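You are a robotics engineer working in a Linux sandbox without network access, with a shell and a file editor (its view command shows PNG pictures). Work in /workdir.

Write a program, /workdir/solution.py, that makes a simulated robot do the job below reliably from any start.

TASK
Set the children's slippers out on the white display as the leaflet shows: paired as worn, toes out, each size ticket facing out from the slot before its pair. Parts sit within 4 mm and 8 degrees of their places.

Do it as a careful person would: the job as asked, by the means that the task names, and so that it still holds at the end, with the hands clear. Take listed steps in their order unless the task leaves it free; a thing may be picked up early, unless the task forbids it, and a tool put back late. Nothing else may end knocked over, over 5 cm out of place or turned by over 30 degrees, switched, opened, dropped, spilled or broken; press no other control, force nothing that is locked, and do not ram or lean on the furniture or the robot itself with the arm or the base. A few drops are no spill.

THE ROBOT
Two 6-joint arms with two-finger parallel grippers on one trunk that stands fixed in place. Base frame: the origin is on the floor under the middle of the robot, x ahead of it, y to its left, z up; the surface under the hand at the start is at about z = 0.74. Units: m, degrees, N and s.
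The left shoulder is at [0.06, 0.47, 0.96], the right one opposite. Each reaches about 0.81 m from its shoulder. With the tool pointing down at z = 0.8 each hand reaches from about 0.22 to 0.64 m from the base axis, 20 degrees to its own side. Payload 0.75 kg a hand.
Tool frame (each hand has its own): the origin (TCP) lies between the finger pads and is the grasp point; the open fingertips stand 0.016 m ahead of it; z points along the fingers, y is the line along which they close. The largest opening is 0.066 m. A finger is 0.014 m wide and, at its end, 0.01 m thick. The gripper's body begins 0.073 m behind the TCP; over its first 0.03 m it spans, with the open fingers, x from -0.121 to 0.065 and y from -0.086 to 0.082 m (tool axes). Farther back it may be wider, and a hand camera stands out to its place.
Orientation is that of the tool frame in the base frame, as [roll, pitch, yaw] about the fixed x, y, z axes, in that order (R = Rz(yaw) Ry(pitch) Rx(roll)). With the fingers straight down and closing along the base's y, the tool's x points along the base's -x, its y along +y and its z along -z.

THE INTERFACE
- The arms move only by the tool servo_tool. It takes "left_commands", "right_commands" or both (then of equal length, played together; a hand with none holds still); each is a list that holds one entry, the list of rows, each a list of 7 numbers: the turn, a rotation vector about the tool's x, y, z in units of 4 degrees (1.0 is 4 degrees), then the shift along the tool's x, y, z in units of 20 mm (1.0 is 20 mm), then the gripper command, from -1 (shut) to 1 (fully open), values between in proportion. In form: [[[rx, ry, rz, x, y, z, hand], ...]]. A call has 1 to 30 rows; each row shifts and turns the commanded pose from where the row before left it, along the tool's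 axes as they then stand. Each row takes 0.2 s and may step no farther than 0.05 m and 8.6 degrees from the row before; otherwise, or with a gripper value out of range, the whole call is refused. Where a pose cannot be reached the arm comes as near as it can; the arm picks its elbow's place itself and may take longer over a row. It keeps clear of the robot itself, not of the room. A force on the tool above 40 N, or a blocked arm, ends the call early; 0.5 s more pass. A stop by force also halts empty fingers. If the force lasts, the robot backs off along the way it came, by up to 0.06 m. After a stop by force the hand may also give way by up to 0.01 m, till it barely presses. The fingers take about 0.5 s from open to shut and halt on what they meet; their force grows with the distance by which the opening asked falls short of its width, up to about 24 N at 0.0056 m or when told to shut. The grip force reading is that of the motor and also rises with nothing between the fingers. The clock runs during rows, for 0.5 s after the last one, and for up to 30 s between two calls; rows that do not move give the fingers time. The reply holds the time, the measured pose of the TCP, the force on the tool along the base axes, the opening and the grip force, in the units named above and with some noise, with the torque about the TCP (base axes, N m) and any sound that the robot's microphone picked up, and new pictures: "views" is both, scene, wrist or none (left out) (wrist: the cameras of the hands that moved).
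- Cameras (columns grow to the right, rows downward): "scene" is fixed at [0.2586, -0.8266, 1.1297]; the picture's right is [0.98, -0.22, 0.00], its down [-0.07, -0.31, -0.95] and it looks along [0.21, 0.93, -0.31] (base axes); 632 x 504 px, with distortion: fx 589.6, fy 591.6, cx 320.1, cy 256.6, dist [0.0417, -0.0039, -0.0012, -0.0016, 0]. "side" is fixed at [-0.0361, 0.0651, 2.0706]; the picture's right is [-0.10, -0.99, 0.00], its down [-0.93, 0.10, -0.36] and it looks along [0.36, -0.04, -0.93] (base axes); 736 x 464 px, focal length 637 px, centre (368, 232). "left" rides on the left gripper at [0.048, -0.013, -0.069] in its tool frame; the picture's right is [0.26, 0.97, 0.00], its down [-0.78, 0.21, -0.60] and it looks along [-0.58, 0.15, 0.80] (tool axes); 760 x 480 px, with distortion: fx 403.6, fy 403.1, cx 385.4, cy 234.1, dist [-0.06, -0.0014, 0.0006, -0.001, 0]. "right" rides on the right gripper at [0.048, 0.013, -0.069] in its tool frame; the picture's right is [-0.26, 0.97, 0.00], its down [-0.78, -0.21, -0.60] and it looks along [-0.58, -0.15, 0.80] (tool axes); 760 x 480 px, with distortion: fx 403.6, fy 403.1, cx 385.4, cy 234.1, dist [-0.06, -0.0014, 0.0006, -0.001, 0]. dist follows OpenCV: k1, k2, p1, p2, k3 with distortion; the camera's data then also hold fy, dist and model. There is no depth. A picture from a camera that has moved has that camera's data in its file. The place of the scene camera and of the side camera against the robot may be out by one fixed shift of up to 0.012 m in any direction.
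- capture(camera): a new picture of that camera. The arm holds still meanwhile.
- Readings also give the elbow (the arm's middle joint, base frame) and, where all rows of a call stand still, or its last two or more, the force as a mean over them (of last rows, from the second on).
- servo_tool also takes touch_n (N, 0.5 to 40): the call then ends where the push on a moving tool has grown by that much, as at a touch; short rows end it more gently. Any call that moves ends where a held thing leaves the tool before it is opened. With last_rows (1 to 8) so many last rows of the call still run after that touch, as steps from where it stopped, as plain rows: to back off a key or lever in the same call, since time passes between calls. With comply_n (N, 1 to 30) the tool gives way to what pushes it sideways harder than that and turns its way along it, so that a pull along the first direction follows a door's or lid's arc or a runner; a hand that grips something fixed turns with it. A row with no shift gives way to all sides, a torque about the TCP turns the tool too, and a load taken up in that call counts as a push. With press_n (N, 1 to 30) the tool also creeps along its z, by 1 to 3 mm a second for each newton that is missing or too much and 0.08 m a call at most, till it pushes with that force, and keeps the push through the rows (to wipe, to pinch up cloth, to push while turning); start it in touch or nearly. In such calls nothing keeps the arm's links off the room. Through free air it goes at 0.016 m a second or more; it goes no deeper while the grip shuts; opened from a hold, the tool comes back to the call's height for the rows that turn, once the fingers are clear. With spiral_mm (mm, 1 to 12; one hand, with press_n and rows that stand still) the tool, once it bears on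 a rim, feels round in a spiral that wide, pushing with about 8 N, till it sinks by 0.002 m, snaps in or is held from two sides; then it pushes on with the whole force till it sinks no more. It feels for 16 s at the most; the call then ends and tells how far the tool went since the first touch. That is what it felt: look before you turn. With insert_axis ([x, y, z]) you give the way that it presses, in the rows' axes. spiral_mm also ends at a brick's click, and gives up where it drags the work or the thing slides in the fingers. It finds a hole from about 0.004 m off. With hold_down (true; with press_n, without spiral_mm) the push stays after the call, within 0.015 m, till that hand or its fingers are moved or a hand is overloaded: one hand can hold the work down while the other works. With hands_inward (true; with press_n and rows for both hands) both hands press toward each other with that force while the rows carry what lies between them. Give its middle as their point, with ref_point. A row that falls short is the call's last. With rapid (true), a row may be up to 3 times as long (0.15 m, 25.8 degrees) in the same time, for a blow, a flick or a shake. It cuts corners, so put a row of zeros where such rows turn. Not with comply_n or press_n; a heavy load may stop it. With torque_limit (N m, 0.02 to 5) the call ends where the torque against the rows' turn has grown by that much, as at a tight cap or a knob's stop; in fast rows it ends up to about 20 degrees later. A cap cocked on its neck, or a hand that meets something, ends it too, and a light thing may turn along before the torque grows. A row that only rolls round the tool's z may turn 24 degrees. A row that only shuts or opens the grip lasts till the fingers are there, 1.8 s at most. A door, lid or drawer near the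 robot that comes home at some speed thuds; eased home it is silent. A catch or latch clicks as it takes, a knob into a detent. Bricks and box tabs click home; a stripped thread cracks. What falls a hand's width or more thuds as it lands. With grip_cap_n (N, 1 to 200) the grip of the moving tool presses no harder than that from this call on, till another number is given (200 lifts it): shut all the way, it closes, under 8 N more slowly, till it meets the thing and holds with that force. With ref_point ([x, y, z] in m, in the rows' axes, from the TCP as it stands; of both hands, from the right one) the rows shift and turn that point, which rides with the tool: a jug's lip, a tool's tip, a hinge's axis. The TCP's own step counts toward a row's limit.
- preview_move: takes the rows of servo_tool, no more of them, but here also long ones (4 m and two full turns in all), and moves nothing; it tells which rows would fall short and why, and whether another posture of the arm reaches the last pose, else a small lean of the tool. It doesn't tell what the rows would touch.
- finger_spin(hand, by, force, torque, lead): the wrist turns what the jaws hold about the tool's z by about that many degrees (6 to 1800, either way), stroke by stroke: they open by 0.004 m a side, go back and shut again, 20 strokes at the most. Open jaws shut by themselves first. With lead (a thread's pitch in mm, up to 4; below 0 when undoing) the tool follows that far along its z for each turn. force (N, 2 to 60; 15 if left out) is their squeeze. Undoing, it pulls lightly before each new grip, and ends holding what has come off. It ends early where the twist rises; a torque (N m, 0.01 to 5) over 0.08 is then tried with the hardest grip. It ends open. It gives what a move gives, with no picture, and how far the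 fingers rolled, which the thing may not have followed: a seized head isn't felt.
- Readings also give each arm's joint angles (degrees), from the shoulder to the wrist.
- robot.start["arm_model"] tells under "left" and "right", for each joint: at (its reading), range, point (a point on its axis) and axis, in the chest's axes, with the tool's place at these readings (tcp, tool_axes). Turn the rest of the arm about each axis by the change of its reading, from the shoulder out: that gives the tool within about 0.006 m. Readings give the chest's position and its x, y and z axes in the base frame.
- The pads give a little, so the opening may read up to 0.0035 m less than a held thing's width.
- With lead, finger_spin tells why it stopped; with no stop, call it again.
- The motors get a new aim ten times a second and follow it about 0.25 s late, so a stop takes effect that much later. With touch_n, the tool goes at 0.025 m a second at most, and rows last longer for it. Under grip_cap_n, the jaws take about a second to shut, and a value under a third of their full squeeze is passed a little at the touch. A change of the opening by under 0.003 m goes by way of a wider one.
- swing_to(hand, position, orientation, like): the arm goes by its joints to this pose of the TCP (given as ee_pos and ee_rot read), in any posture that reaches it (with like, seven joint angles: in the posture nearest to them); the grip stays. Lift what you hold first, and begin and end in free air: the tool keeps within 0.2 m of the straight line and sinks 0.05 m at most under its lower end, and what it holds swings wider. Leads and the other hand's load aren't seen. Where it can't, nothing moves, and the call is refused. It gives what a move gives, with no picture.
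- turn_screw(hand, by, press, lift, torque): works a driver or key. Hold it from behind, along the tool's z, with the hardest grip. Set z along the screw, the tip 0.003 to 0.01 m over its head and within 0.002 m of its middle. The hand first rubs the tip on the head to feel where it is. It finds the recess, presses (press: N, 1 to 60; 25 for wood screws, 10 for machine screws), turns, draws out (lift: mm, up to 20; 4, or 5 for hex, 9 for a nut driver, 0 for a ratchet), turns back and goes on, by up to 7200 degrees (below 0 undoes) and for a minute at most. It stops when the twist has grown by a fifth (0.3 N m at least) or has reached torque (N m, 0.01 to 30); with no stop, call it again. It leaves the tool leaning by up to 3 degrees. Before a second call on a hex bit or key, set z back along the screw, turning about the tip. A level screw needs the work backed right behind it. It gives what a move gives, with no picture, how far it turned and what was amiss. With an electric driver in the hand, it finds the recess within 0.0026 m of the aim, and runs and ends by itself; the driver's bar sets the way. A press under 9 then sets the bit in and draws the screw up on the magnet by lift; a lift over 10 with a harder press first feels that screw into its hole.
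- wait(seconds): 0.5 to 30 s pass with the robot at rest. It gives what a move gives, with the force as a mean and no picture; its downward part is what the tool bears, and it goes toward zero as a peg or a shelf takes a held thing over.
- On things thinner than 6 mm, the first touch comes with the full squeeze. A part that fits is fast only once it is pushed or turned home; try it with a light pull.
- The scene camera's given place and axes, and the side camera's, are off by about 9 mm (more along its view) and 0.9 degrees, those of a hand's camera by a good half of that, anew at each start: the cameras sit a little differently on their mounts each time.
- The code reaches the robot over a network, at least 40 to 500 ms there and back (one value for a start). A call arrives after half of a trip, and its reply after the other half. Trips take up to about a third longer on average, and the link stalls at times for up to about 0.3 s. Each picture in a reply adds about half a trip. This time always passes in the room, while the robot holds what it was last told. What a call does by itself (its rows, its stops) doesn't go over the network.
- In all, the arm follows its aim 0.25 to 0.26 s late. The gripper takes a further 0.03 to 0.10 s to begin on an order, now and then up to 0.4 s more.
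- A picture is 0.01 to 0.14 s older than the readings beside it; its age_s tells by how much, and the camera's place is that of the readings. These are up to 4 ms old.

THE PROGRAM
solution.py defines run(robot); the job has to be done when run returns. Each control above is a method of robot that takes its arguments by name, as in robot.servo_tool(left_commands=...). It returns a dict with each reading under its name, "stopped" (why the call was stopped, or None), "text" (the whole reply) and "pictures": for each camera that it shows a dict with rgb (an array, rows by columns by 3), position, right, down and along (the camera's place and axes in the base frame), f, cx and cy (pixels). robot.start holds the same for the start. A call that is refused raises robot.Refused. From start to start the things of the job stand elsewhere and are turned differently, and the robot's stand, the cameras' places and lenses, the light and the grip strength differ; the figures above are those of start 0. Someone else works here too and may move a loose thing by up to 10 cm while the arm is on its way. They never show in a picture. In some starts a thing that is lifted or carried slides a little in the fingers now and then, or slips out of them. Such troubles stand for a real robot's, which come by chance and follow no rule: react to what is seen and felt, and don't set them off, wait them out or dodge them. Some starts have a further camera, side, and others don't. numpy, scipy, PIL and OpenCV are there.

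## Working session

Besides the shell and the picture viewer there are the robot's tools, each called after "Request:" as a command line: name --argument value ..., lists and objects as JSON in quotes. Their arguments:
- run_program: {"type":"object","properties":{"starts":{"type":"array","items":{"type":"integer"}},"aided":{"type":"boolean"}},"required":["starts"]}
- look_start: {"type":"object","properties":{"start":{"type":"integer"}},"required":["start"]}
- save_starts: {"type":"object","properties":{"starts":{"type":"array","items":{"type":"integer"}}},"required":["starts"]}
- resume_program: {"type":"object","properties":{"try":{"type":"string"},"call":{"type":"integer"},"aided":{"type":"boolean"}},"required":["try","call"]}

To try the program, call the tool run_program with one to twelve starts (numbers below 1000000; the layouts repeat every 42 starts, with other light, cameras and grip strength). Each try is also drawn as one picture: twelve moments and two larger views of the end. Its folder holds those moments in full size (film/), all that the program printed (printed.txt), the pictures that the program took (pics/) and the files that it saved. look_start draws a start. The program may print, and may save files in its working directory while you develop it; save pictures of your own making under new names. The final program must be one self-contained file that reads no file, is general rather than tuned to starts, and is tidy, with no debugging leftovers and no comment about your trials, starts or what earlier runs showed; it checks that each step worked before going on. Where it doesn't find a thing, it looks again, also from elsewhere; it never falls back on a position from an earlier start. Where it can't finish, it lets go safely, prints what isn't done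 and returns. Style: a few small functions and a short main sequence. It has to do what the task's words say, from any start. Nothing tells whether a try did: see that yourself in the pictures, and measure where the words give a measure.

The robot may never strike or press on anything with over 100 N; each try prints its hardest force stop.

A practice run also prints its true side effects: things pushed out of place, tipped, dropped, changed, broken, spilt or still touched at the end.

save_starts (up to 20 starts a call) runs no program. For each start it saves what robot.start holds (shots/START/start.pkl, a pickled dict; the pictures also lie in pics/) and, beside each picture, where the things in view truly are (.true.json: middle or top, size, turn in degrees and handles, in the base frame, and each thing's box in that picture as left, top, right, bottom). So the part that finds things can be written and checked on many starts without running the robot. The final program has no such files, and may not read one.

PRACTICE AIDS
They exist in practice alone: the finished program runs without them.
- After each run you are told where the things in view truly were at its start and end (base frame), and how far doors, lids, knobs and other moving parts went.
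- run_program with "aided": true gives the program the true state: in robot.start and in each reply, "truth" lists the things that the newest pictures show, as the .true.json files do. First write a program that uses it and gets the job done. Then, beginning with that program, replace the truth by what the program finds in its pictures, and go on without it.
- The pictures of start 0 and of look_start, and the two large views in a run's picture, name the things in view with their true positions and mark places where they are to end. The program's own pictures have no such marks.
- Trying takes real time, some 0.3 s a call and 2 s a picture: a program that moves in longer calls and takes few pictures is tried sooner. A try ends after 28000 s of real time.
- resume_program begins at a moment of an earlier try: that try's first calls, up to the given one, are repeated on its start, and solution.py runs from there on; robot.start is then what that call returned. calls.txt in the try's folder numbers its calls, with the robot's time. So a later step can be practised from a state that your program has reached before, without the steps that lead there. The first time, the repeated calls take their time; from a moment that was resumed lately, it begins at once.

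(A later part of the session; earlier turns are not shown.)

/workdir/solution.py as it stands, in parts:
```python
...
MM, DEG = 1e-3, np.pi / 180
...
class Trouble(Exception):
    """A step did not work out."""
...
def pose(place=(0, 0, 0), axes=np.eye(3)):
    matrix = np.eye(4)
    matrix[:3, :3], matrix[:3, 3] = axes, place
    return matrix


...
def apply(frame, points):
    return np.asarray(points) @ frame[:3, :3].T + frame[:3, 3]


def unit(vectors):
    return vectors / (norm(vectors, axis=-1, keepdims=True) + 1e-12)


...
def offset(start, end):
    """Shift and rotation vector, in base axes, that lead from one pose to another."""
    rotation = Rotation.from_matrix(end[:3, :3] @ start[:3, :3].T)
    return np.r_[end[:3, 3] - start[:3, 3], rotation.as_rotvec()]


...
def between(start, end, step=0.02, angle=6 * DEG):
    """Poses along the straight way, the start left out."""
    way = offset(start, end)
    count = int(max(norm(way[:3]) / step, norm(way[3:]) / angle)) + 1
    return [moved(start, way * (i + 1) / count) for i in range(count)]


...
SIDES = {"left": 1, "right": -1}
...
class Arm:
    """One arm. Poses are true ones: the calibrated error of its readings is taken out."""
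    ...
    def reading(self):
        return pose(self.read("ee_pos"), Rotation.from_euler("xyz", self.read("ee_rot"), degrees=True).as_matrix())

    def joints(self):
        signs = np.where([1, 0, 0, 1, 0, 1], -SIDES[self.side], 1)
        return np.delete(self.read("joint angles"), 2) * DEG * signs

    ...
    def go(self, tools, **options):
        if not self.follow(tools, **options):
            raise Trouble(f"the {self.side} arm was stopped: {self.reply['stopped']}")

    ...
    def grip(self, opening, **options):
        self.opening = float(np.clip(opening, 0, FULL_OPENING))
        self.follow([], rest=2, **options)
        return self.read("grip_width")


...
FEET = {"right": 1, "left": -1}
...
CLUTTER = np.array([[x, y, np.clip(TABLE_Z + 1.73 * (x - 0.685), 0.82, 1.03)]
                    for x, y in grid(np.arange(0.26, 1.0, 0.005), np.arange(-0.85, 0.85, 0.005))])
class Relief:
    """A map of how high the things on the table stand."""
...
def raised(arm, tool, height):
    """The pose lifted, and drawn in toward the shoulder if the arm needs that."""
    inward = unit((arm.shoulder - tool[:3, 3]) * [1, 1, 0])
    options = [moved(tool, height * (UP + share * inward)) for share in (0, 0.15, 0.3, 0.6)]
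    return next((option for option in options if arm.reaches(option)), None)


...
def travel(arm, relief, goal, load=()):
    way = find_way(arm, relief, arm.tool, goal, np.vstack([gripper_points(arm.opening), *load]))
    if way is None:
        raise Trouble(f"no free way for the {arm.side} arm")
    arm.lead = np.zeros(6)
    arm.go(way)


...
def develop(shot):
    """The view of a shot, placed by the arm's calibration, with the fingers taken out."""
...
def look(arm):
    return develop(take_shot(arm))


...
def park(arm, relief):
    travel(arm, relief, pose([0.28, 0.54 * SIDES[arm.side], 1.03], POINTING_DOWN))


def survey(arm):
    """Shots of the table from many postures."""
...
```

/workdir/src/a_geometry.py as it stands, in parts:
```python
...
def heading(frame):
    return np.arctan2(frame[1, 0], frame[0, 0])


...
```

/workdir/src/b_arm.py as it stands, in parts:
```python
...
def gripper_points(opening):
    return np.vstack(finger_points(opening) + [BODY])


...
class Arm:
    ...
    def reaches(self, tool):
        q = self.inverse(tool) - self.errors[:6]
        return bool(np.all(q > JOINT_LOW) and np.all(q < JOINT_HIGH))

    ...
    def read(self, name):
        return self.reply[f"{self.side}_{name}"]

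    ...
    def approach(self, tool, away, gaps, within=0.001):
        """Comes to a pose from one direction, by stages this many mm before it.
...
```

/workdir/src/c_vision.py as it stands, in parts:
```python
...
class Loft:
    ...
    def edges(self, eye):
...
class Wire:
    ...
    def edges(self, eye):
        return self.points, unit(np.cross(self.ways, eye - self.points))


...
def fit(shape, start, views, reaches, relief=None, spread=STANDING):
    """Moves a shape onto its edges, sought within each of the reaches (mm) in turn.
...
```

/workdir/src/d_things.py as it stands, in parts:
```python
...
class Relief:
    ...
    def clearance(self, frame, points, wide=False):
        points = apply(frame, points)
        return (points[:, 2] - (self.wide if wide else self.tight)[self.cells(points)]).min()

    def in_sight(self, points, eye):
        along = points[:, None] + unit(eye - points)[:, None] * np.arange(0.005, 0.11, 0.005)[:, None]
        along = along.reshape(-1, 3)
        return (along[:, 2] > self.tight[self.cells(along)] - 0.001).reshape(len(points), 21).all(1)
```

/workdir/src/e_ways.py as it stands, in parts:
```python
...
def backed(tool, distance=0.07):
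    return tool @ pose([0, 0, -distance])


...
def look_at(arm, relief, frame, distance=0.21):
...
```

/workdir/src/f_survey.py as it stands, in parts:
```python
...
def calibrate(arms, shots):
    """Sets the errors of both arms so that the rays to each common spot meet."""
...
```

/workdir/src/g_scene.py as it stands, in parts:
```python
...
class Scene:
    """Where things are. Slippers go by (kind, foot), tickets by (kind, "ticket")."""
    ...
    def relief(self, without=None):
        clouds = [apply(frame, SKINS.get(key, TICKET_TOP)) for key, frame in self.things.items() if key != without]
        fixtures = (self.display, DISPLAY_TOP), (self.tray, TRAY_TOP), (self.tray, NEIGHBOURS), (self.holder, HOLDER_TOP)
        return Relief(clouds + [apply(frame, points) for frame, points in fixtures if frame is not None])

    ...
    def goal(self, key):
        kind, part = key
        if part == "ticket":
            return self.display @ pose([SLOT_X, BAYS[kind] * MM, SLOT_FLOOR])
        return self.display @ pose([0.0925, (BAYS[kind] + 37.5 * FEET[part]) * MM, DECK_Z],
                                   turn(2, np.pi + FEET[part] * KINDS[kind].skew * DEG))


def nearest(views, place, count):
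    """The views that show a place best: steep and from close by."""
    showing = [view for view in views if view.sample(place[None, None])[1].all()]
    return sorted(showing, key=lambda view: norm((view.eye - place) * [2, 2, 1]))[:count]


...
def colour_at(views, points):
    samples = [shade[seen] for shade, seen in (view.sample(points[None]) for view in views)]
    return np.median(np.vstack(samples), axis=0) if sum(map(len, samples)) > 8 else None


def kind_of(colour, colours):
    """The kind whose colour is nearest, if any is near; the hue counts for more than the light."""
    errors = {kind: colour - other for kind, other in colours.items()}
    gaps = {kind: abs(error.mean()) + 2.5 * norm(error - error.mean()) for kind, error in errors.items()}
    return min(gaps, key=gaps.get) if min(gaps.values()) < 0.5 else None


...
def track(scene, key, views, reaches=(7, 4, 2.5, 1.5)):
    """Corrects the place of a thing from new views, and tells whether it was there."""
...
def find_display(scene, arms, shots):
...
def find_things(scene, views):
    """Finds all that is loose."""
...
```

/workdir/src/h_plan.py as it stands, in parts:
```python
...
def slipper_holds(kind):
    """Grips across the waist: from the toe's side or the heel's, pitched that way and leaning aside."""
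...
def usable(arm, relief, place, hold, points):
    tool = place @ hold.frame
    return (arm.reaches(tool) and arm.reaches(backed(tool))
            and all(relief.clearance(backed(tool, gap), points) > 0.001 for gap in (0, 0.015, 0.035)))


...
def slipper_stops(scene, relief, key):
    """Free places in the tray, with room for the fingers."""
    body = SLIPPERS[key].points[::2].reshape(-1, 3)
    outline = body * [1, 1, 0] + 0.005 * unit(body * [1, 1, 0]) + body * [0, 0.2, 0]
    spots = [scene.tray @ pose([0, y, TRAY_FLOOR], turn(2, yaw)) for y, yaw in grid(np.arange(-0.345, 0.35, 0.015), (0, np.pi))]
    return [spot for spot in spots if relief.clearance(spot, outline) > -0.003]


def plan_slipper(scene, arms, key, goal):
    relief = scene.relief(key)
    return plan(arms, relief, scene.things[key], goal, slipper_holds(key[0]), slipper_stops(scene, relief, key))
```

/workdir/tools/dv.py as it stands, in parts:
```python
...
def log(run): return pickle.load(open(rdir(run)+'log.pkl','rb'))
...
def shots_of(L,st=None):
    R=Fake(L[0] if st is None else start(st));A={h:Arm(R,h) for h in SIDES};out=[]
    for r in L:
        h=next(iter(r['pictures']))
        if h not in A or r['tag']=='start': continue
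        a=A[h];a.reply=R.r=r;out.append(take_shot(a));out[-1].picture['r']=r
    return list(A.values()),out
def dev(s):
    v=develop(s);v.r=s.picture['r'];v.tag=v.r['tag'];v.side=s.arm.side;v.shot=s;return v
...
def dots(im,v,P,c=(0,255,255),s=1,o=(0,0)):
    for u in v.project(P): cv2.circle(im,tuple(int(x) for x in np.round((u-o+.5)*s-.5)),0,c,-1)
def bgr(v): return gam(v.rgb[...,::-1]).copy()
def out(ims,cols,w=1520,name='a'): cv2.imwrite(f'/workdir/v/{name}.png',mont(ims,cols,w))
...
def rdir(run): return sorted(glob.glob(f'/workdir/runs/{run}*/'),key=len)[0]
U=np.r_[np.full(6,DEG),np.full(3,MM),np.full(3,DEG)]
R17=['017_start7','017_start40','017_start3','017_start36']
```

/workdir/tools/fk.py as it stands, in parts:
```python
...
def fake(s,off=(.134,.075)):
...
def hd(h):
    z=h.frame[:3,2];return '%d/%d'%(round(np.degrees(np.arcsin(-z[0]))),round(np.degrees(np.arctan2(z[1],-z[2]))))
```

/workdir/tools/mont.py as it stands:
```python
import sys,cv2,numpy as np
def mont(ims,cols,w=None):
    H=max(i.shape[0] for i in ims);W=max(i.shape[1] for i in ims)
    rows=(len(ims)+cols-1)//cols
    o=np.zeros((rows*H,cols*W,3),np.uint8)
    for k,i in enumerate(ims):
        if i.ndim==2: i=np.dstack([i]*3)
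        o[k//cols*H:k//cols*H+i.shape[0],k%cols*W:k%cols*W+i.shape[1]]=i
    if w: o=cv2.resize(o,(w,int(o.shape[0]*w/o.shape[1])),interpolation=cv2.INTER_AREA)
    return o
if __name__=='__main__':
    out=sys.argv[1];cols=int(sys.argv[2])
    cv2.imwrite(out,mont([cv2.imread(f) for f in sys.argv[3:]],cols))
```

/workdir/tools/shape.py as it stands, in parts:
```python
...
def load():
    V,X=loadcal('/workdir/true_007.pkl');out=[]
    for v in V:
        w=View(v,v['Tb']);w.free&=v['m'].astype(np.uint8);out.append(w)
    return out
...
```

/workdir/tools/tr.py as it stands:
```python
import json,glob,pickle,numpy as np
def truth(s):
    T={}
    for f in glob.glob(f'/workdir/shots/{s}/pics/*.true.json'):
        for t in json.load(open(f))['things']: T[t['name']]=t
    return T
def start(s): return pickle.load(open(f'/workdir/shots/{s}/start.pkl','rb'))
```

```bash
cd /workdir; cat > /tmp/k2.py <<'EOF'
exec(open('/workdir/tools/fk.py').read())
d=pickle.load(open('sc17.pkl','rb'))
for k,v in d.items(): print(k,v['display'][:3,3]*1e3,v['tray'][:3,3]*1e3,np.degrees(heading(v['display'])))
S,A=fake(36)
for k in SLIPPERS:
    if k[0] in('pink','purple'): S.things[k]=S.goal(k)
for k in [('black','left'),('black','right')]:
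    R=S.relief(k);H=slipper_holds('black');pts=gripper_points(.068)
    for nm,pl in (('src',S.things[k]),('goal',S.goal(k))):
        for a in A:
            print(k,nm,pl[:2,3],a.side,[hd(h)+('' if usable(a,R,pl,h,pts) else 'x%.0f'%(1e3*min(R.clearance(backed(pl@h.frame,g),pts) for g in (0,.015,.035)))) for h in H if a.reaches(pl@h.frame)][:30])
    st=slipper_stops(S,R,k)
    for a in A:
        for h in H:
            if usable(a,R,S.goal(k),h,pts): print(a.side,hd(h),[round(p[1,3],2) for p in st if usable(a,R,p,h,pts)])
EOF
python3 /tmp/k2.py
```

```text
017_start7 [562.79 125.91 738.99] [428.77  60.51 738.77] 0.14849194190071627
017_start40 [518.24 168.14 739.23] [391.89  87.16 738.88] -0.6730970652892174
017_start3 [512.83  72.86 737.22] [386.75  -3.33 737.18] -0.2792482282977812
017_start36 [564.04  70.51 738.3 ] [434.36   2.61 738.45] -0.36739876204574395
('black', 'left') src [0.44 0.35] left ['0/-36x-7', '0/-30x-1', '0/-24', '0/-18x13', '0/-6', '0/0', '0/6', '0/12', '0/18', '0/24', '0/30', '0/36', '12/-36x-8', '12/-30x-2', '12/-24', '12/0', '12/6', '12/12', '12/18', '12/24', '12/30', '12/36x0', '24/-36x-9', '24/-30x-3', '24/-24x2', '24/0', '24/6', '24/12', '24/18', '24/24']
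('black', 'left') src [0.44 0.35] right []
('black', 'left') goal [ 0.66 -0.03] left []
('black', 'left') goal [ 0.66 -0.03] right ['34/-36x-7', '34/-30x-4', '42/-36x-7', '42/-30x-4', '42/-24x-1', '42/-18x1']
('black', 'right') src [ 0.43 -0.14] left ['12/36x0', '24/30', '24/36x-0', '34/24', '34/30', '34/36x-1', '42/24', '42/30', '42/36x-1']
('black', 'right') src [ 0.43 -0.14] right ['0/-36', '0/-30', '0/-24', '0/-18', '0/-12', '0/-6', '0/0', '0/6', '0/12', '0/18', '0/24', '0/30x5', '12/-36x0', '12/-30', '12/-24', '12/-18', '12/-12', '12/-6', '12/0', '12/6', '12/12', '12/18', '12/24', '12/30', '12/36x0', '24/-18', '24/-12', '24/-6', '24/0', '24/6']
('black', 'right') goal [0.66 0.04] left ['34/24x-10', '34/30x-16', '34/36x-22', '42/18x-4', '42/24x-10', '42/30x-16']
('black', 'right') goal [0.66 0.04] right []
```

```bash
cd /workdir
cat > src/i_slippers.py <<'EOF'


# ---------------------------------------------------------------- moving slippers

def inspect(scene, arm, key):
    """Looks at a thing from close by and corrects its place."""
    if not track(scene, key, [look_at(arm, scene.relief(), scene.things[key])]):
        raise Trouble(f"the {name(key)} is not where it was")


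def name(key):
    return f"{key[0]} ticket" if key[1] == "ticket" else f"{key[1]} {key[0]} slipper"


def pick_slipper(scene, key, leg):
    """Takes a slipper up, and gives its pose in the tool frame."""
    arm, hold = leg.arm, leg.hold
    inspect(scene, arm, key)
    arm.opening, tool = hold.opening, scene.things[key] @ hold.frame
    travel(arm, scene.relief(), backed(tool))
    arm.robot.tag = 'hover'; look(arm)
    arm.approach(tool, -tool[:3, 2], (45, 25, 0))
    print('  at', fmt(offset(tool, arm.tool)))
    width = arm.grip(0, grip_cap_n=20)
    print('  gripped', width, fmt(offset(tool, arm.tool)))
    if abs(width - WAISTS[key[0]][2] * MM) > 0.008:
        raise Trouble(f"the {name(key)} is not in the fingers")
    slip = apply(inv(tool), arm.tool[:3, 3]) * [1, 0, 1]
    return inv(hold.frame @ pose(slip))


def put_slipper(scene, key, leg, held):
    arm, relief = leg.arm, scene.relief(key)
    tool = leg.place @ inv(held)
    over = raised(arm, tool, 0.045)
    travel(arm, relief, over, [apply(held, SLIPPERS[key].points[::2].reshape(-1, 3))])
    arm.robot.tag = 'held'; look(arm)
    arm.approach(tool, unit(over[:3, 3] - tool[:3, 3]), (28, 12, 0))
    print('  put', fmt(offset(tool, arm.tool)), arm.read('grip_width'))
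    arm.grip(arm.read("grip_width") + 0.009)
    scene.things[key] = leg.place
    arm.robot.tag = 'open'; look(arm)
    arm.go(between(tool, backed(tool), 0.012))
    arm.robot.tag = 'post'
    inspect(scene, arm, key)
    print('  result', fmt(offset(leg.place, scene.things[key])))
EOF
cat > dev1.py <<'EOF'


import pickle, time
LOG=[];TRUTH={};MOVES=[]
class Spy:
    def __init__(s,robot): s.robot=robot;s.start=s.last=robot.start;s.Refused=robot.Refused;s.tag='';s.n=0;s.note(s.start);LOG.append(dict(s.start,tag='start'))
    def note(s,r):
        for t in (r.get('truth') or []): TRUTH[t['name']]=t
    def servo_tool(s,**k): s.n+=1;s.last=s.robot.servo_tool(**k);return s.last
    def wait(s,**k): s.n+=1;s.last=s.robot.wait(**k);return s.last
    def capture(s,**k):
        s.n+=1;r=s.robot.capture(**k);s.note(r);LOG.append(dict(s.last,pictures=r['pictures'],truth=r.get('truth'),tag=s.tag,n=s.n));return r
def fmt(e): return np.round(np.r_[e[:3]*1e3,np.degrees(e[3:])],1).tolist()
def save(): pickle.dump(LOG,open('log.pkl','wb'));pickle.dump(MOVES,open('moves.pkl','wb'))
_follow=Arm.follow
def follow(self,tools,rest=0,**o):
    a=self.aim;r=_follow(self,tools,rest,**o)
    MOVES.append(dict(side=self.side,n=self.robot.n,aim=self.aim,before=a,way=list(tools),reading=self.reading(),q=self.joints(),tool=self.tool,lead=self.lead.copy(),force=self.read('ft_force'),width=self.read('grip_width'),stopped=self.reply['stopped'],t=self.reply['time_s']))
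    return r
Arm.follow=follow
EOF
cat > /tmp/run1.py <<'EOF'
def run(robot):
    robot=Spy(robot);arms=[Arm(robot,s) for s in SIDES];scene=Scene()
    try:
        for arm in arms: park(arm,Relief([CLUTTER]))
        shots=[s for arm in arms for s in survey(arm)]
        t=time.time();print('cal',calibrate(arms,shots)*403,time.time()-t)
        find_display(scene,arms,shots);find_things(scene,[develop(s) for s in shots]);print(len(scene.things),'things',time.time()-t)
        pickle.dump(([a.errors for a in arms],[a.white for a in arms],scene.__dict__),open('state.pkl','wb'))
        for pair in (('pink','purple'),('black','grey')):
            todo=sorted([(k,f) for k in pair for f in FEET],key=lambda k:abs(scene.goal(k)[1,3]))
            while todo:
                for key in todo:
                    legs=plan_slipper(scene,arms,key,scene.goal(key))[1]
                    if legs: break
                todo.remove(key)
                for leg in legs:
                    z=leg.hold.frame[:3,2];print(key,leg.arm.side,'%d/%d'%(round(np.degrees(np.arcsin(-z[0]))),round(np.degrees(np.arctan2(z[1],-z[2])))),'call',robot.n,robot.last['time_s'])
                    for other in arms:
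                        if other is not leg.arm and abs(other.tool[1,3])<.5 or other is not leg.arm and other.tool[0,3]>.3: park(other,scene.relief())
                    robot.tag='pre';put_slipper(scene,key,leg,pick_slipper(scene,key,leg))
        for arm in arms: park(arm,scene.relief())
    except Trouble as e: print('TROUBLE',e)
    finally: save()
EOF
cat src/[a-y]_*.py dev1.py /tmp/run1.py > solution.py
cat > /tmp/t.py <<'EOF'
exec(open('/workdir/tools/dv.py').read())
for run in R17:
    L=log(run);A,S=shots_of(L)
    for a,e in zip(A,pickle.load(open(rdir(run)+'err.pkl','rb'))): a.errors=e
    sc=Scene();t=time.time();find_display(sc,A,S);V=[develop(s) for s in S];find_things(sc,V);print(run,len(sc.things),time.time()-t,[k for k in SLIPPERS if k not in sc.things],[k[0] for k in sc.things if k[1]=='ticket'],[a.white for a in A])
    print('  ',[(k[0][:2],kind_of(c:=colour_at(nearest(V,f[:3,3],5),apply(f,SLIPPERS[k].points[22:34,3:11].reshape(-1,3))),SLIPPER_COLOURS)[:2],c.round(2).tolist()) for k,f in sc.things.items() if k in SLIPPERS and k[1]=='left'])
EOF
python3 /tmp/t.py
```

```text
017_start7 12 31.472623825073242 [] ['purple', 'grey', 'pink', 'black'] [array([5.08, 5.19, 5.29], dtype=float32), array([5.24, 5.33, 5.43], dtype=float32)]
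   [('pi', 'pi', [-0.07000000029802322, -0.3100000023841858, -0.27000001072883606]), ('pu', 'pu', [-0.7799999713897705, -0.8199999928474426, -0.7099999785423279]), ('bl', 'bl', [-1.2400000095367432, -1.2799999713897705, -1.2899999618530273]), ('gr', 'gr', [-0.44999998807907104, -0.4699999988079071, -0.4699999988079071])]
017_start40 12 26.90372633934021 [] ['purple', 'grey', 'pink', 'black'] [array([5.05, 5.09, 5.14], dtype=float32), array([5.08, 5.11, 5.15], dtype=float32)]
   [('pi', 'pi', [-0.07999999821186066, -0.33000001311302185, -0.28999999165534973]), ('pu', 'pu', [-0.7400000095367432, -0.7799999713897705, -0.6700000166893005]), ('bl', 'bl', [-1.1799999475479126, -1.2000000476837158, -1.2400000095367432]), ('gr', 'gr', [-0.4300000071525574, -0.44999998807907104, -0.44999998807907104])]
017_start3 12 31.55227303504944 [] ['purple', 'grey', 'pink', 'black'] [array([5.13, 5.17, 5.22], dtype=float32), array([5.06, 5.13, 5.19], dtype=float32)]
   [('pi', 'pi', [-0.05999999865889549, -0.3100000023841858, -0.27000001072883606]), ('gr', 'gr', [-0.41999998688697815, -0.4399999976158142, -0.4300000071525574]), ('bl', 'bl', [-1.2300000190734863, -1.2599999904632568, -1.2999999523162842]), ('pu', 'pu', [-0.800000011920929, -0.8299999833106995, -0.7200000286102295])]
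017_start36 12 31.199410676956177 [] ['purple', 'grey', 'pink', 'black'] [array([5.16, 5.23, 5.29], dtype=float32), array([5.17, 5.18, 5.21], dtype=float32)]
   [('bl', 'bl', [-1.2400000095367432, -1.2899999618530273, -1.3200000524520874]), ('pi', 'pi', [-0.07000000029802322, -0.3100000023841858, -0.27000001072883606]), ('gr', 'gr', [-0.36000001430511475, -0.3799999952316284, -0.38999998569488525]), ('pu', 'pu', [-0.7799999713897705, -0.8199999928474426, -0.7099999785423279])]
```

Request:
run_program --starts '[0,7,15,21]' --aided true

```text
start 0: the program ran to its end; ended at 313 s after 144 calls; force stops 0; side effects: none; picture: runs/018_start0/film.png
truly, at the start (base frame, m): small right-foot pink mule middle [0.387, 0.242, 0.765], turned -95.0 degrees; small left-foot pink mule middle [0.388, -0.049, 0.765], turned 96.0 degrees; pink size ticket middle [0.597, -0.337, 0.767], turned -90.0 degrees; small right-foot purple rabbit slipper middle [0.388, -0.242, 0.768], turned 85.0 degrees; small left-foot purple rabbit slipper middle [0.387, 0.049, 0.768], turned -86.0 degrees; purple size ticket middle [0.525, -0.338, 0.767], turned -90.0 degrees; small right-foot black cat slipper middle [0.388, -0.146, 0.769], turned -93.0 degrees; small left-foot black cat slipper middle [0.387, 0.339, 0.77], turned 94.0 degrees; black size ticket middle [0.633, -0.337, 0.767], turned -90.0 degrees; small right-foot grey bear slipper middle [0.387, 0.146, 0.773], turned 88.0 degrees; small left-foot grey bear slipper middle [0.388, -0.339, 0.773], turned -88.0 degrees; grey size ticket middle [0.561, -0.338, 0.767], turned -90.0 degrees; long carton tray middle [0.387, 0.0, 0.753], turned -90.0 degrees; ticket holder middle [0.579, -0.338, 0.75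], turned -90.0 degrees
truly, at the end (base frame, m): small right-foot pink mule middle [0.387, 0.242, 0.765], turned -95.0 degrees; small left-foot pink mule middle [0.388, -0.049, 0.765], turned 96.0 degrees; pink size ticket middle [0.597, -0.337, 0.767], turned -90.0 degrees; small right-foot purple rabbit slipper middle [0.387, 0.045, 0.768], turned -92.0 degrees; small left-foot purple rabbit slipper middle [0.603, 0.117, 0.794], turned -86.0 degrees; purple size ticket middle [0.525, -0.338, 0.767], turned -90.0 degrees; small right-foot black cat slipper middle [0.387, -0.146, 0.769], turned -93.0 degrees; small left-foot black cat slipper middle [0.387, 0.339, 0.77], turned 94.0 degrees; black size ticket middle [0.633, -0.337, 0.767], turned -90.0 degrees; small right-foot grey bear slipper middle [0.387, 0.146, 0.773], turned 88.0 degrees; small left-foot grey bear slipper middle [0.388, -0.339, 0.773], turned -88.0 degrees; grey size ticket middle [0.561, -0.338, 0.767], turned -90.0 degrees; long carton tray middle [0.387, 0.0, 0.753], turned -90.0 degrees; red-dot baby slipper middle [0.36, 0.475, 0.756], turned -87.0 degrees; pink gift box right front ear middle [0.312, 0.633, 0.741], turned to -0.0 degrees (shut 90.0, open 0.0); pink gift box right inner wall middle [0.403, 0.559, 0.741], turned to 0.0 degrees (shut 90.0, open 0.0)
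truly, parts that move: pink gift box right front ear turns from 90 (shut) to 0 (open) degrees: -0 at the start, -0 to -0 on the way, -0 at the end; pink gift box right inner wall turns from 90 (shut) to 0 (open) degrees: 0 at the start, 0 to 0 on the way, 0 at the end; pink gift box right wall top turns from 90 (shut) to 0 (open) degrees: 0 at the start, 0 to 0 on the way, 0 at the end; pink gift box right back ear turns from 90 (shut) to 0 (open) degrees: 0 at the start, 0 to 0 on the way, 0 at the end; pink gift box right outer wall turns from 90 (shut) to 0 (open) degrees: 0 at the start, 0 to 0 on the way, 0 at the end
cal 0.23288566336906047 35.38310980796814
12 things 100.62676453590393
('purple', 'left') left 12/6 call 84 171.4
  at [0.3, 0.1, -1.2, 0.0, -0.1, 0.1]
  gripped 0.0568 [-0.8, 0.6, -1.4, 0.2, 0.0, 0.2]
  put [0.3, -0.6, 0.2, 0.2, -0.1, -0.1] 0.0568
  result [-1.3, -0.9, 0.0, 0.0, 0.0, -0.7]
('purple', 'right') right 12/0 call 117 257.7
  at [0.0, -0.5, -1.4, -0.2, 0.2, 0.1]
  gripped 0.0558 [-0.2, -0.5, -1.7, -0.2, 0.2, 0.1]
  put [0.2, 0.2, 0.7, -0.2, 0.2, -0.1] 0.0558
TROUBLE the right purple slipper is not where it was

start 7: the program ran to its end; ended at 235 s after 112 calls; force stops 0; side effects: none; picture: runs/018_start7/film.png
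truly, at the start (base frame, m): small right-foot pink mule middle [0.431, 0.302, 0.765], turned -96.0 degrees; small left-foot pink mule middle [0.428, 0.011, 0.765], turned 95.0 degrees; pink size ticket middle [0.645, -0.292, 0.767], turned -101.0 degrees; small right-foot purple rabbit slipper middle [0.426, -0.182, 0.768], turned 84.0 degrees; small left-foot purple rabbit slipper middle [0.429, 0.109, 0.768], turned -87.0 degrees; purple size ticket middle [0.574, -0.277, 0.767], turned -101.0 degrees; small right-foot black cat slipper middle [0.427, -0.086, 0.769], turned -94.0 degrees; small left-foot black cat slipper middle [0.419, 0.391, 0.77], turned 88.0 degrees; black size ticket middle [0.68, -0.299, 0.767], turned -101.0 degrees; small right-foot grey bear slipper middle [0.43, 0.206, 0.773], turned 87.0 degrees; small left-foot grey bear slipper middle [0.425, -0.279, 0.773], turned -89.0 degrees; grey size ticket middle [0.61, -0.284, 0.767], turned -101.0 degrees; long carton tray middle [0.428, 0.06, 0.753], turned -91.0 degrees; red-dot baby slipper middle [0.41, 0.525, 0.756], turned -87.0 degrees; ticket holder middle [0.627, -0.288, 0.75], turned -101.0 degrees; pink gift box right inner wall middle [0.453, 0.609, 0.741], turned to 0.0 degrees (shut 90.0, open 0.0)
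truly, at the end (base frame, m): small right-foot pink mule middle [0.431, 0.302, 0.765], turned -96.0 degrees; small left-foot pink mule middle [0.428, 0.011, 0.765], turned 95.0 degrees; pink size ticket middle [0.645, -0.292, 0.767], turned -101.0 degrees; small right-foot purple rabbit slipper middle [0.426, -0.182, 0.768], turned 84.0 degrees; small left-foot purple rabbit slipper middle [0.656, 0.168, 0.794], turned -86.0 degrees; purple size ticket middle [0.574, -0.277, 0.767], turned -101.0 degrees; small right-foot black cat slipper middle [0.427, -0.086, 0.769], turned -94.0 degrees; small left-foot black cat slipper middle [0.419, 0.391, 0.77], turned 88.0 degrees; black size ticket middle [0.68, -0.299, 0.767], turned -101.0 degrees; small right-foot grey bear slipper middle [0.43, 0.206, 0.773], turned 87.0 degrees; small left-foot grey bear slipper middle [0.425, -0.279, 0.773], turned -89.0 degrees; grey size ticket middle [0.61, -0.284, 0.767], turned -101.0 degrees; slipper leaflet middle [0.886, 0.138, 0.873], turned -94.0 degrees; long carton tray middle [0.428, 0.06, 0.753], turned -91.0 degrees; green scent jar middle [0.45, -0.59, 0.77], turned -91.0 degrees; yellow scent wick middle [0.46, -0.5, 0.762], turned 90.0 degrees
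truly, parts that move: pink gift box right inner wall turns from 90 (shut) to 0 (open) degrees: 0 at the start, 0 to 0 on the way, 0 at the end; pink gift box right front ear turns from 90 (shut) to 0 (open) degrees: -0 at the start, -0 to -0 on the way, -0 at the end; pink gift box right wall top turns from 90 (shut) to 0 (open) degrees: 0 at the start, 0 to 0 on the way, 0 at the end; pink gift box right back ear turns from 90 (shut) to 0 (open) degrees: 0 at the start, 0 to 0 on the way, 0 at the end; pink gift box right outer wall turns from 90 (shut) to 0 (open) degrees: 0 at the start, 0 to 0 on the way, 0 at the end; pink gift box front wall turns from 90 (shut) to 0 (open) degrees: 0 at the start, 0 to 0 on the way, 0 at the end
cal 0.3056062115408863 35.773534059524536
12 things 105.21365332603455
('purple', 'left') left 24/0 call 84 155.6
  at [0.2, 0.3, 1.2, -0.1, 0.0, -0.2]
  gripped 0.056 [1.5, -0.1, 1.7, 0.0, -0.2, -0.2]
  put [0.3, -0.9, -0.0, -0.1, -0.2, -0.1] 0.056
TROUBLE the left purple slipper is not where it was

start 15: the program ran to its end; ended at 230 s after 112 calls; force stops 0; side effects: none; picture: runs/018_start15/film.png
truly, at the start (base frame, m): small right-foot pink mule middle [0.371, 0.146, 0.765], turned -96.0 degrees; small left-foot pink mule middle [0.368, -0.145, 0.765], turned 95.0 degrees; pink size ticket middle [0.719, -0.424, 0.767], turned -103.0 degrees; small right-foot purple rabbit slipper middle [0.365, -0.338, 0.768], turned 84.0 degrees; small left-foot purple rabbit slipper middle [0.369, -0.047, 0.768], turned -87.0 degrees; purple size ticket middle [0.649, -0.408, 0.767], turned -103.0 degrees; small right-foot black cat slipper middle [0.366, -0.242, 0.769], turned -94.0 degrees; small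 left-foot black cat slipper middle [0.373, 0.243, 0.77], turned 93.0 degrees; black size ticket middle [0.754, -0.432, 0.767], turned -103.0 degrees; small right-foot grey bear slipper middle [0.37, 0.05, 0.773], turned 87.0 degrees; small left-foot grey bear slipper middle [0.364, -0.435, 0.773], turned -89.0 degrees; grey size ticket middle [0.684, -0.416, 0.767], turned -103.0 degrees; long carton tray middle [0.368, -0.096, 0.753], turned -91.0 degrees; red-dot baby slipper middle [0.36, 0.375, 0.756], turned -87.0 degrees
truly, at the end (base frame, m): small right-foot pink mule middle [0.371, 0.146, 0.765], turned -96.0 degrees; small left-foot pink mule middle [0.368, -0.145, 0.765], turned 95.0 degrees; pink size ticket middle [0.719, -0.424, 0.767], turned -103.0 degrees; small right-foot purple rabbit slipper middle [0.365, -0.338, 0.768], turned 84.0 degrees; small left-foot purple rabbit slipper middle [0.601, 0.022, 0.794], turned -90.0 degrees; purple size ticket middle [0.649, -0.408, 0.767], turned -103.0 degrees; small right-foot black cat slipper middle [0.366, -0.242, 0.769], turned -94.0 degrees; small left-foot black cat slipper middle [0.373, 0.243, 0.77], turned 93.0 degrees; black size ticket middle [0.754, -0.432, 0.767], turned -103.0 degrees; small right-foot grey bear slipper middle [0.37, 0.05, 0.773], turned 87.0 degrees; small left-foot grey bear slipper middle [0.364, -0.435, 0.773], turned -89.0 degrees; grey size ticket middle [0.684, -0.416, 0.767], turned -103.0 degrees; slipper leaflet middle [0.828, -0.084, 0.873], turned -91.0 degrees; long carton tray middle [0.368, -0.096, 0.753], turned -91.0 degrees; yellow scent wick middle [0.41, -0.65, 0.762], turned 90.0 degrees; green scent jar middle [0.4, -0.74, 0.77], turned -91.0 degrees
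truly, parts that move: pink gift box right front ear turns from 90 (shut) to 0 (open) degrees: -0 at the start, -0 to -0 on the way, -0 at the end; pink gift box right outer wall turns from 90 (shut) to 0 (open) degrees: 0 at the start, 0 to 0 on the way, 0 at the end; pink gift box front wall turns from 90 (shut) to 0 (open) degrees: 0 at the start, 0 to 0 on the way, 0 at the end; pink gift box right wall top turns from 90 (shut) to 0 (open) degrees: 0 at the start, 0 to 0 on the way, 0 at the end; pink gift box right inner wall turns from 90 (shut) to 0 (open) degrees: 0 at the start, 0 to 0 on the way, 0 at the end; pink gift box right back ear turns from 90 (shut) to 0 (open) degrees: 0 at the start, 0 to 0 on the way, 0 at the end; pink gift box right lid wing turns from 90 (shut) to 0 (open) degrees: 0 at the start, 0 to 0 on the way, 0 at the end
cal 0.24781302569885005 30.65771484375
12 things 99.10727381706238
('purple', 'left') left 42/12 call 84 156.1
  at [-0.7, 0.1, 1.0, 0.2, -0.2, -0.0]
  gripped 0.0582 [-0.7, -0.7, 1.0, 0.2, -0.2, -0.0]
  put [-0.2, -0.9, 0.7, -0.2, -0.1, -0.0] 0.0582
TROUBLE the left purple slipper is not where it was

start 21: the program ran to its end; ended at 228 s after 116 calls; force stops 0; side effects: none; picture: runs/018_start21/film.png
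truly, at the start (base frame, m): small right-foot pink mule middle [0.44, 0.306, 0.765], turned -95.0 degrees; small left-foot pink mule middle [0.439, 0.015, 0.765], turned 96.0 degrees; pink size ticket middle [0.678, -0.316, 0.767], turned -88.0 degrees; small right-foot purple rabbit slipper middle [0.438, -0.178, 0.768], turned 85.0 degrees; small left-foot purple rabbit slipper middle [0.439, 0.113, 0.768], turned -86.0 degrees; purple size ticket middle [0.606, -0.318, 0.767], turned -88.0 degrees; small right-foot black cat slipper middle [0.438, -0.082, 0.769], turned -93.0 degrees; small left-foot black cat slipper middle [0.441, 0.403, 0.77], turned 94.0 degrees; black size ticket middle [0.713, -0.315, 0.767], turned -88.0 degrees; small right-foot grey bear slipper middle [0.44, 0.21, 0.773], turned 88.0 degrees; small left-foot grey bear slipper middle [0.437, -0.275, 0.773], turned -88.0 degrees; grey size ticket middle [0.642, -0.317, 0.767], turned -88.0 degrees; long carton tray middle [0.439, 0.064, 0.753], turned -90.0 degrees; red-dot baby slipper middle [0.41, 0.525, 0.756], turned -87.0 degrees
truly, at the end (base frame, m): small right-foot pink mule middle [0.44, 0.306, 0.765], turned -95.0 degrees; small left-foot pink mule middle [0.439, 0.015, 0.765], turned 96.0 degrees; pink size ticket middle [0.678, -0.316, 0.767], turned -88.0 degrees; small right-foot purple rabbit slipper middle [0.438, -0.178, 0.768], turned 85.0 degrees; small left-foot purple rabbit slipper middle [0.657, 0.168, 0.794], turned -85.0 degrees; purple size ticket middle [0.606, -0.318, 0.767], turned -88.0 degrees; small right-foot black cat slipper middle [0.438, -0.082, 0.769], turned -93.0 degrees; small left-foot black cat slipper middle [0.441, 0.403, 0.77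], turned 94.0 degrees; black size ticket middle [0.713, -0.315, 0.767], turned -88.0 degrees; small right-foot grey bear slipper middle [0.44, 0.21, 0.773], turned 88.0 degrees; small left-foot grey bear slipper middle [0.437, -0.275, 0.773], turned -88.0 degrees; grey size ticket middle [0.642, -0.317, 0.767], turned -88.0 degrees; slipper leaflet middle [0.893, 0.187, 0.873], turned -93.0 degrees; long carton tray middle [0.439, 0.064, 0.753], turned -90.0 degrees; green scent jar middle [0.45, -0.59, 0.77], turned -91.0 degrees; yellow scent wick middle [0.46, -0.5, 0.762], turned 90.0 degrees
truly, parts that move: pink gift box right front ear turns from 90 (shut) to 0 (open) degrees: -0 at the start, -0 to -0 on the way, -0 at the end; pink gift box right inner wall turns from 90 (shut) to 0 (open) degrees: 0 at the start, 0 to 0 on the way, 0 at the end; pink gift box right wall top turns from 90 (shut) to 0 (open) degrees: 0 at the start, 0 to 0 on the way, 0 at the end; pink gift box right back ear turns from 90 (shut) to 0 (open) degrees: 0 at the start, 0 to 0 on the way, 0 at the end; pink gift box right outer wall turns from 90 (shut) to 0 (open) degrees: 0 at the start, 0 to 0 on the way, 0 at the end
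cal 0.4121859169966429 33.25672388076782
12 things 108.59725832939148
('purple', 'left') left 24/0 call 84 147.9
  at [-1.0, -0.9, 2.1, -0.0, -0.1, -0.0]
  gripped 0.0563 [0.1, -1.4, 2.2, -0.1, -0.1, -0.0]
  put [0.2, -0.1, 2.7, -0.2, -0.1, 0.1] 0.0563
TROUBLE the left purple slipper is not where it was
```

```bash
cd /workdir; cat >> tools/dv.py <<'EOF'
def loadstate(run):
    L=log(run);A,S=shots_of(L);e,w,d=pickle.load(open(rdir(run)+'state.pkl','rb'));sc=Scene();sc.__dict__.update(d)
    for a,x,y in zip(A,e,w): a.errors=x;a.white=y
    return A,S,sc
def outline(im,v,shape,frame,relief=None,c=(0,255,255)):
    p,n=shape.edges(apply(inv(frame),v.eye));p=apply(frame,p)
    if relief is not None: p=p[relief.in_sight(p,v.eye)]
    dots(im,v,p,c)
EOF
cat > /tmp/t.py <<'EOF'
exec(open('/workdir/tools/dv.py').read())
ims=[]
for run in ['018_start7','018_start15','018_start21','018_start0']:
    A,S,sc=loadstate(run);k=('purple','left')
    for s in S[26:31]:
        v=dev(s);im=bgr(v)
        if v.tag=='post':
            sc.things[k]=sc.goal(k);f=fit(SLIPPERS[k],sc.things[k],[v],(7,4,2.5,1.5),sc.relief(k));print(run,f.support,f.count,(offset(sc.things[k],f.frame)/U[6:]),colour_at([v],apply(f.frame,SLIPPERS[k].points[22:34,3:11].reshape(-1,3))))
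            outline(im,v,SLIPPERS[k],f.frame,sc.relief(k))
        if run in('018_start7',) or v.tag=='post': ims.append(im)
out(ims,2)
EOF
python3 /tmp/t.py
```

```text
018_start7 0.5966687015777127 100 [ 0.34  0.88 -0.04 -0.    0.   -0.61] [-0.85 -0.88 -0.77]
018_start15 0.5313276297994152 86 [ 5.01  3.58  0.01 -0.   -0.   -3.74] [-0.77 -0.8  -0.68]
018_start21 0.5517825026874303 95 [ 1.66  0.24  0.05 -0.    0.   -1.17] [-0.82 -0.84 -0.73]
018_start0 0.6639789482941454 71 [-1.3  -0.88  0.04  0.    0.   -0.65] [-0.76 -0.79 -0.68]
```

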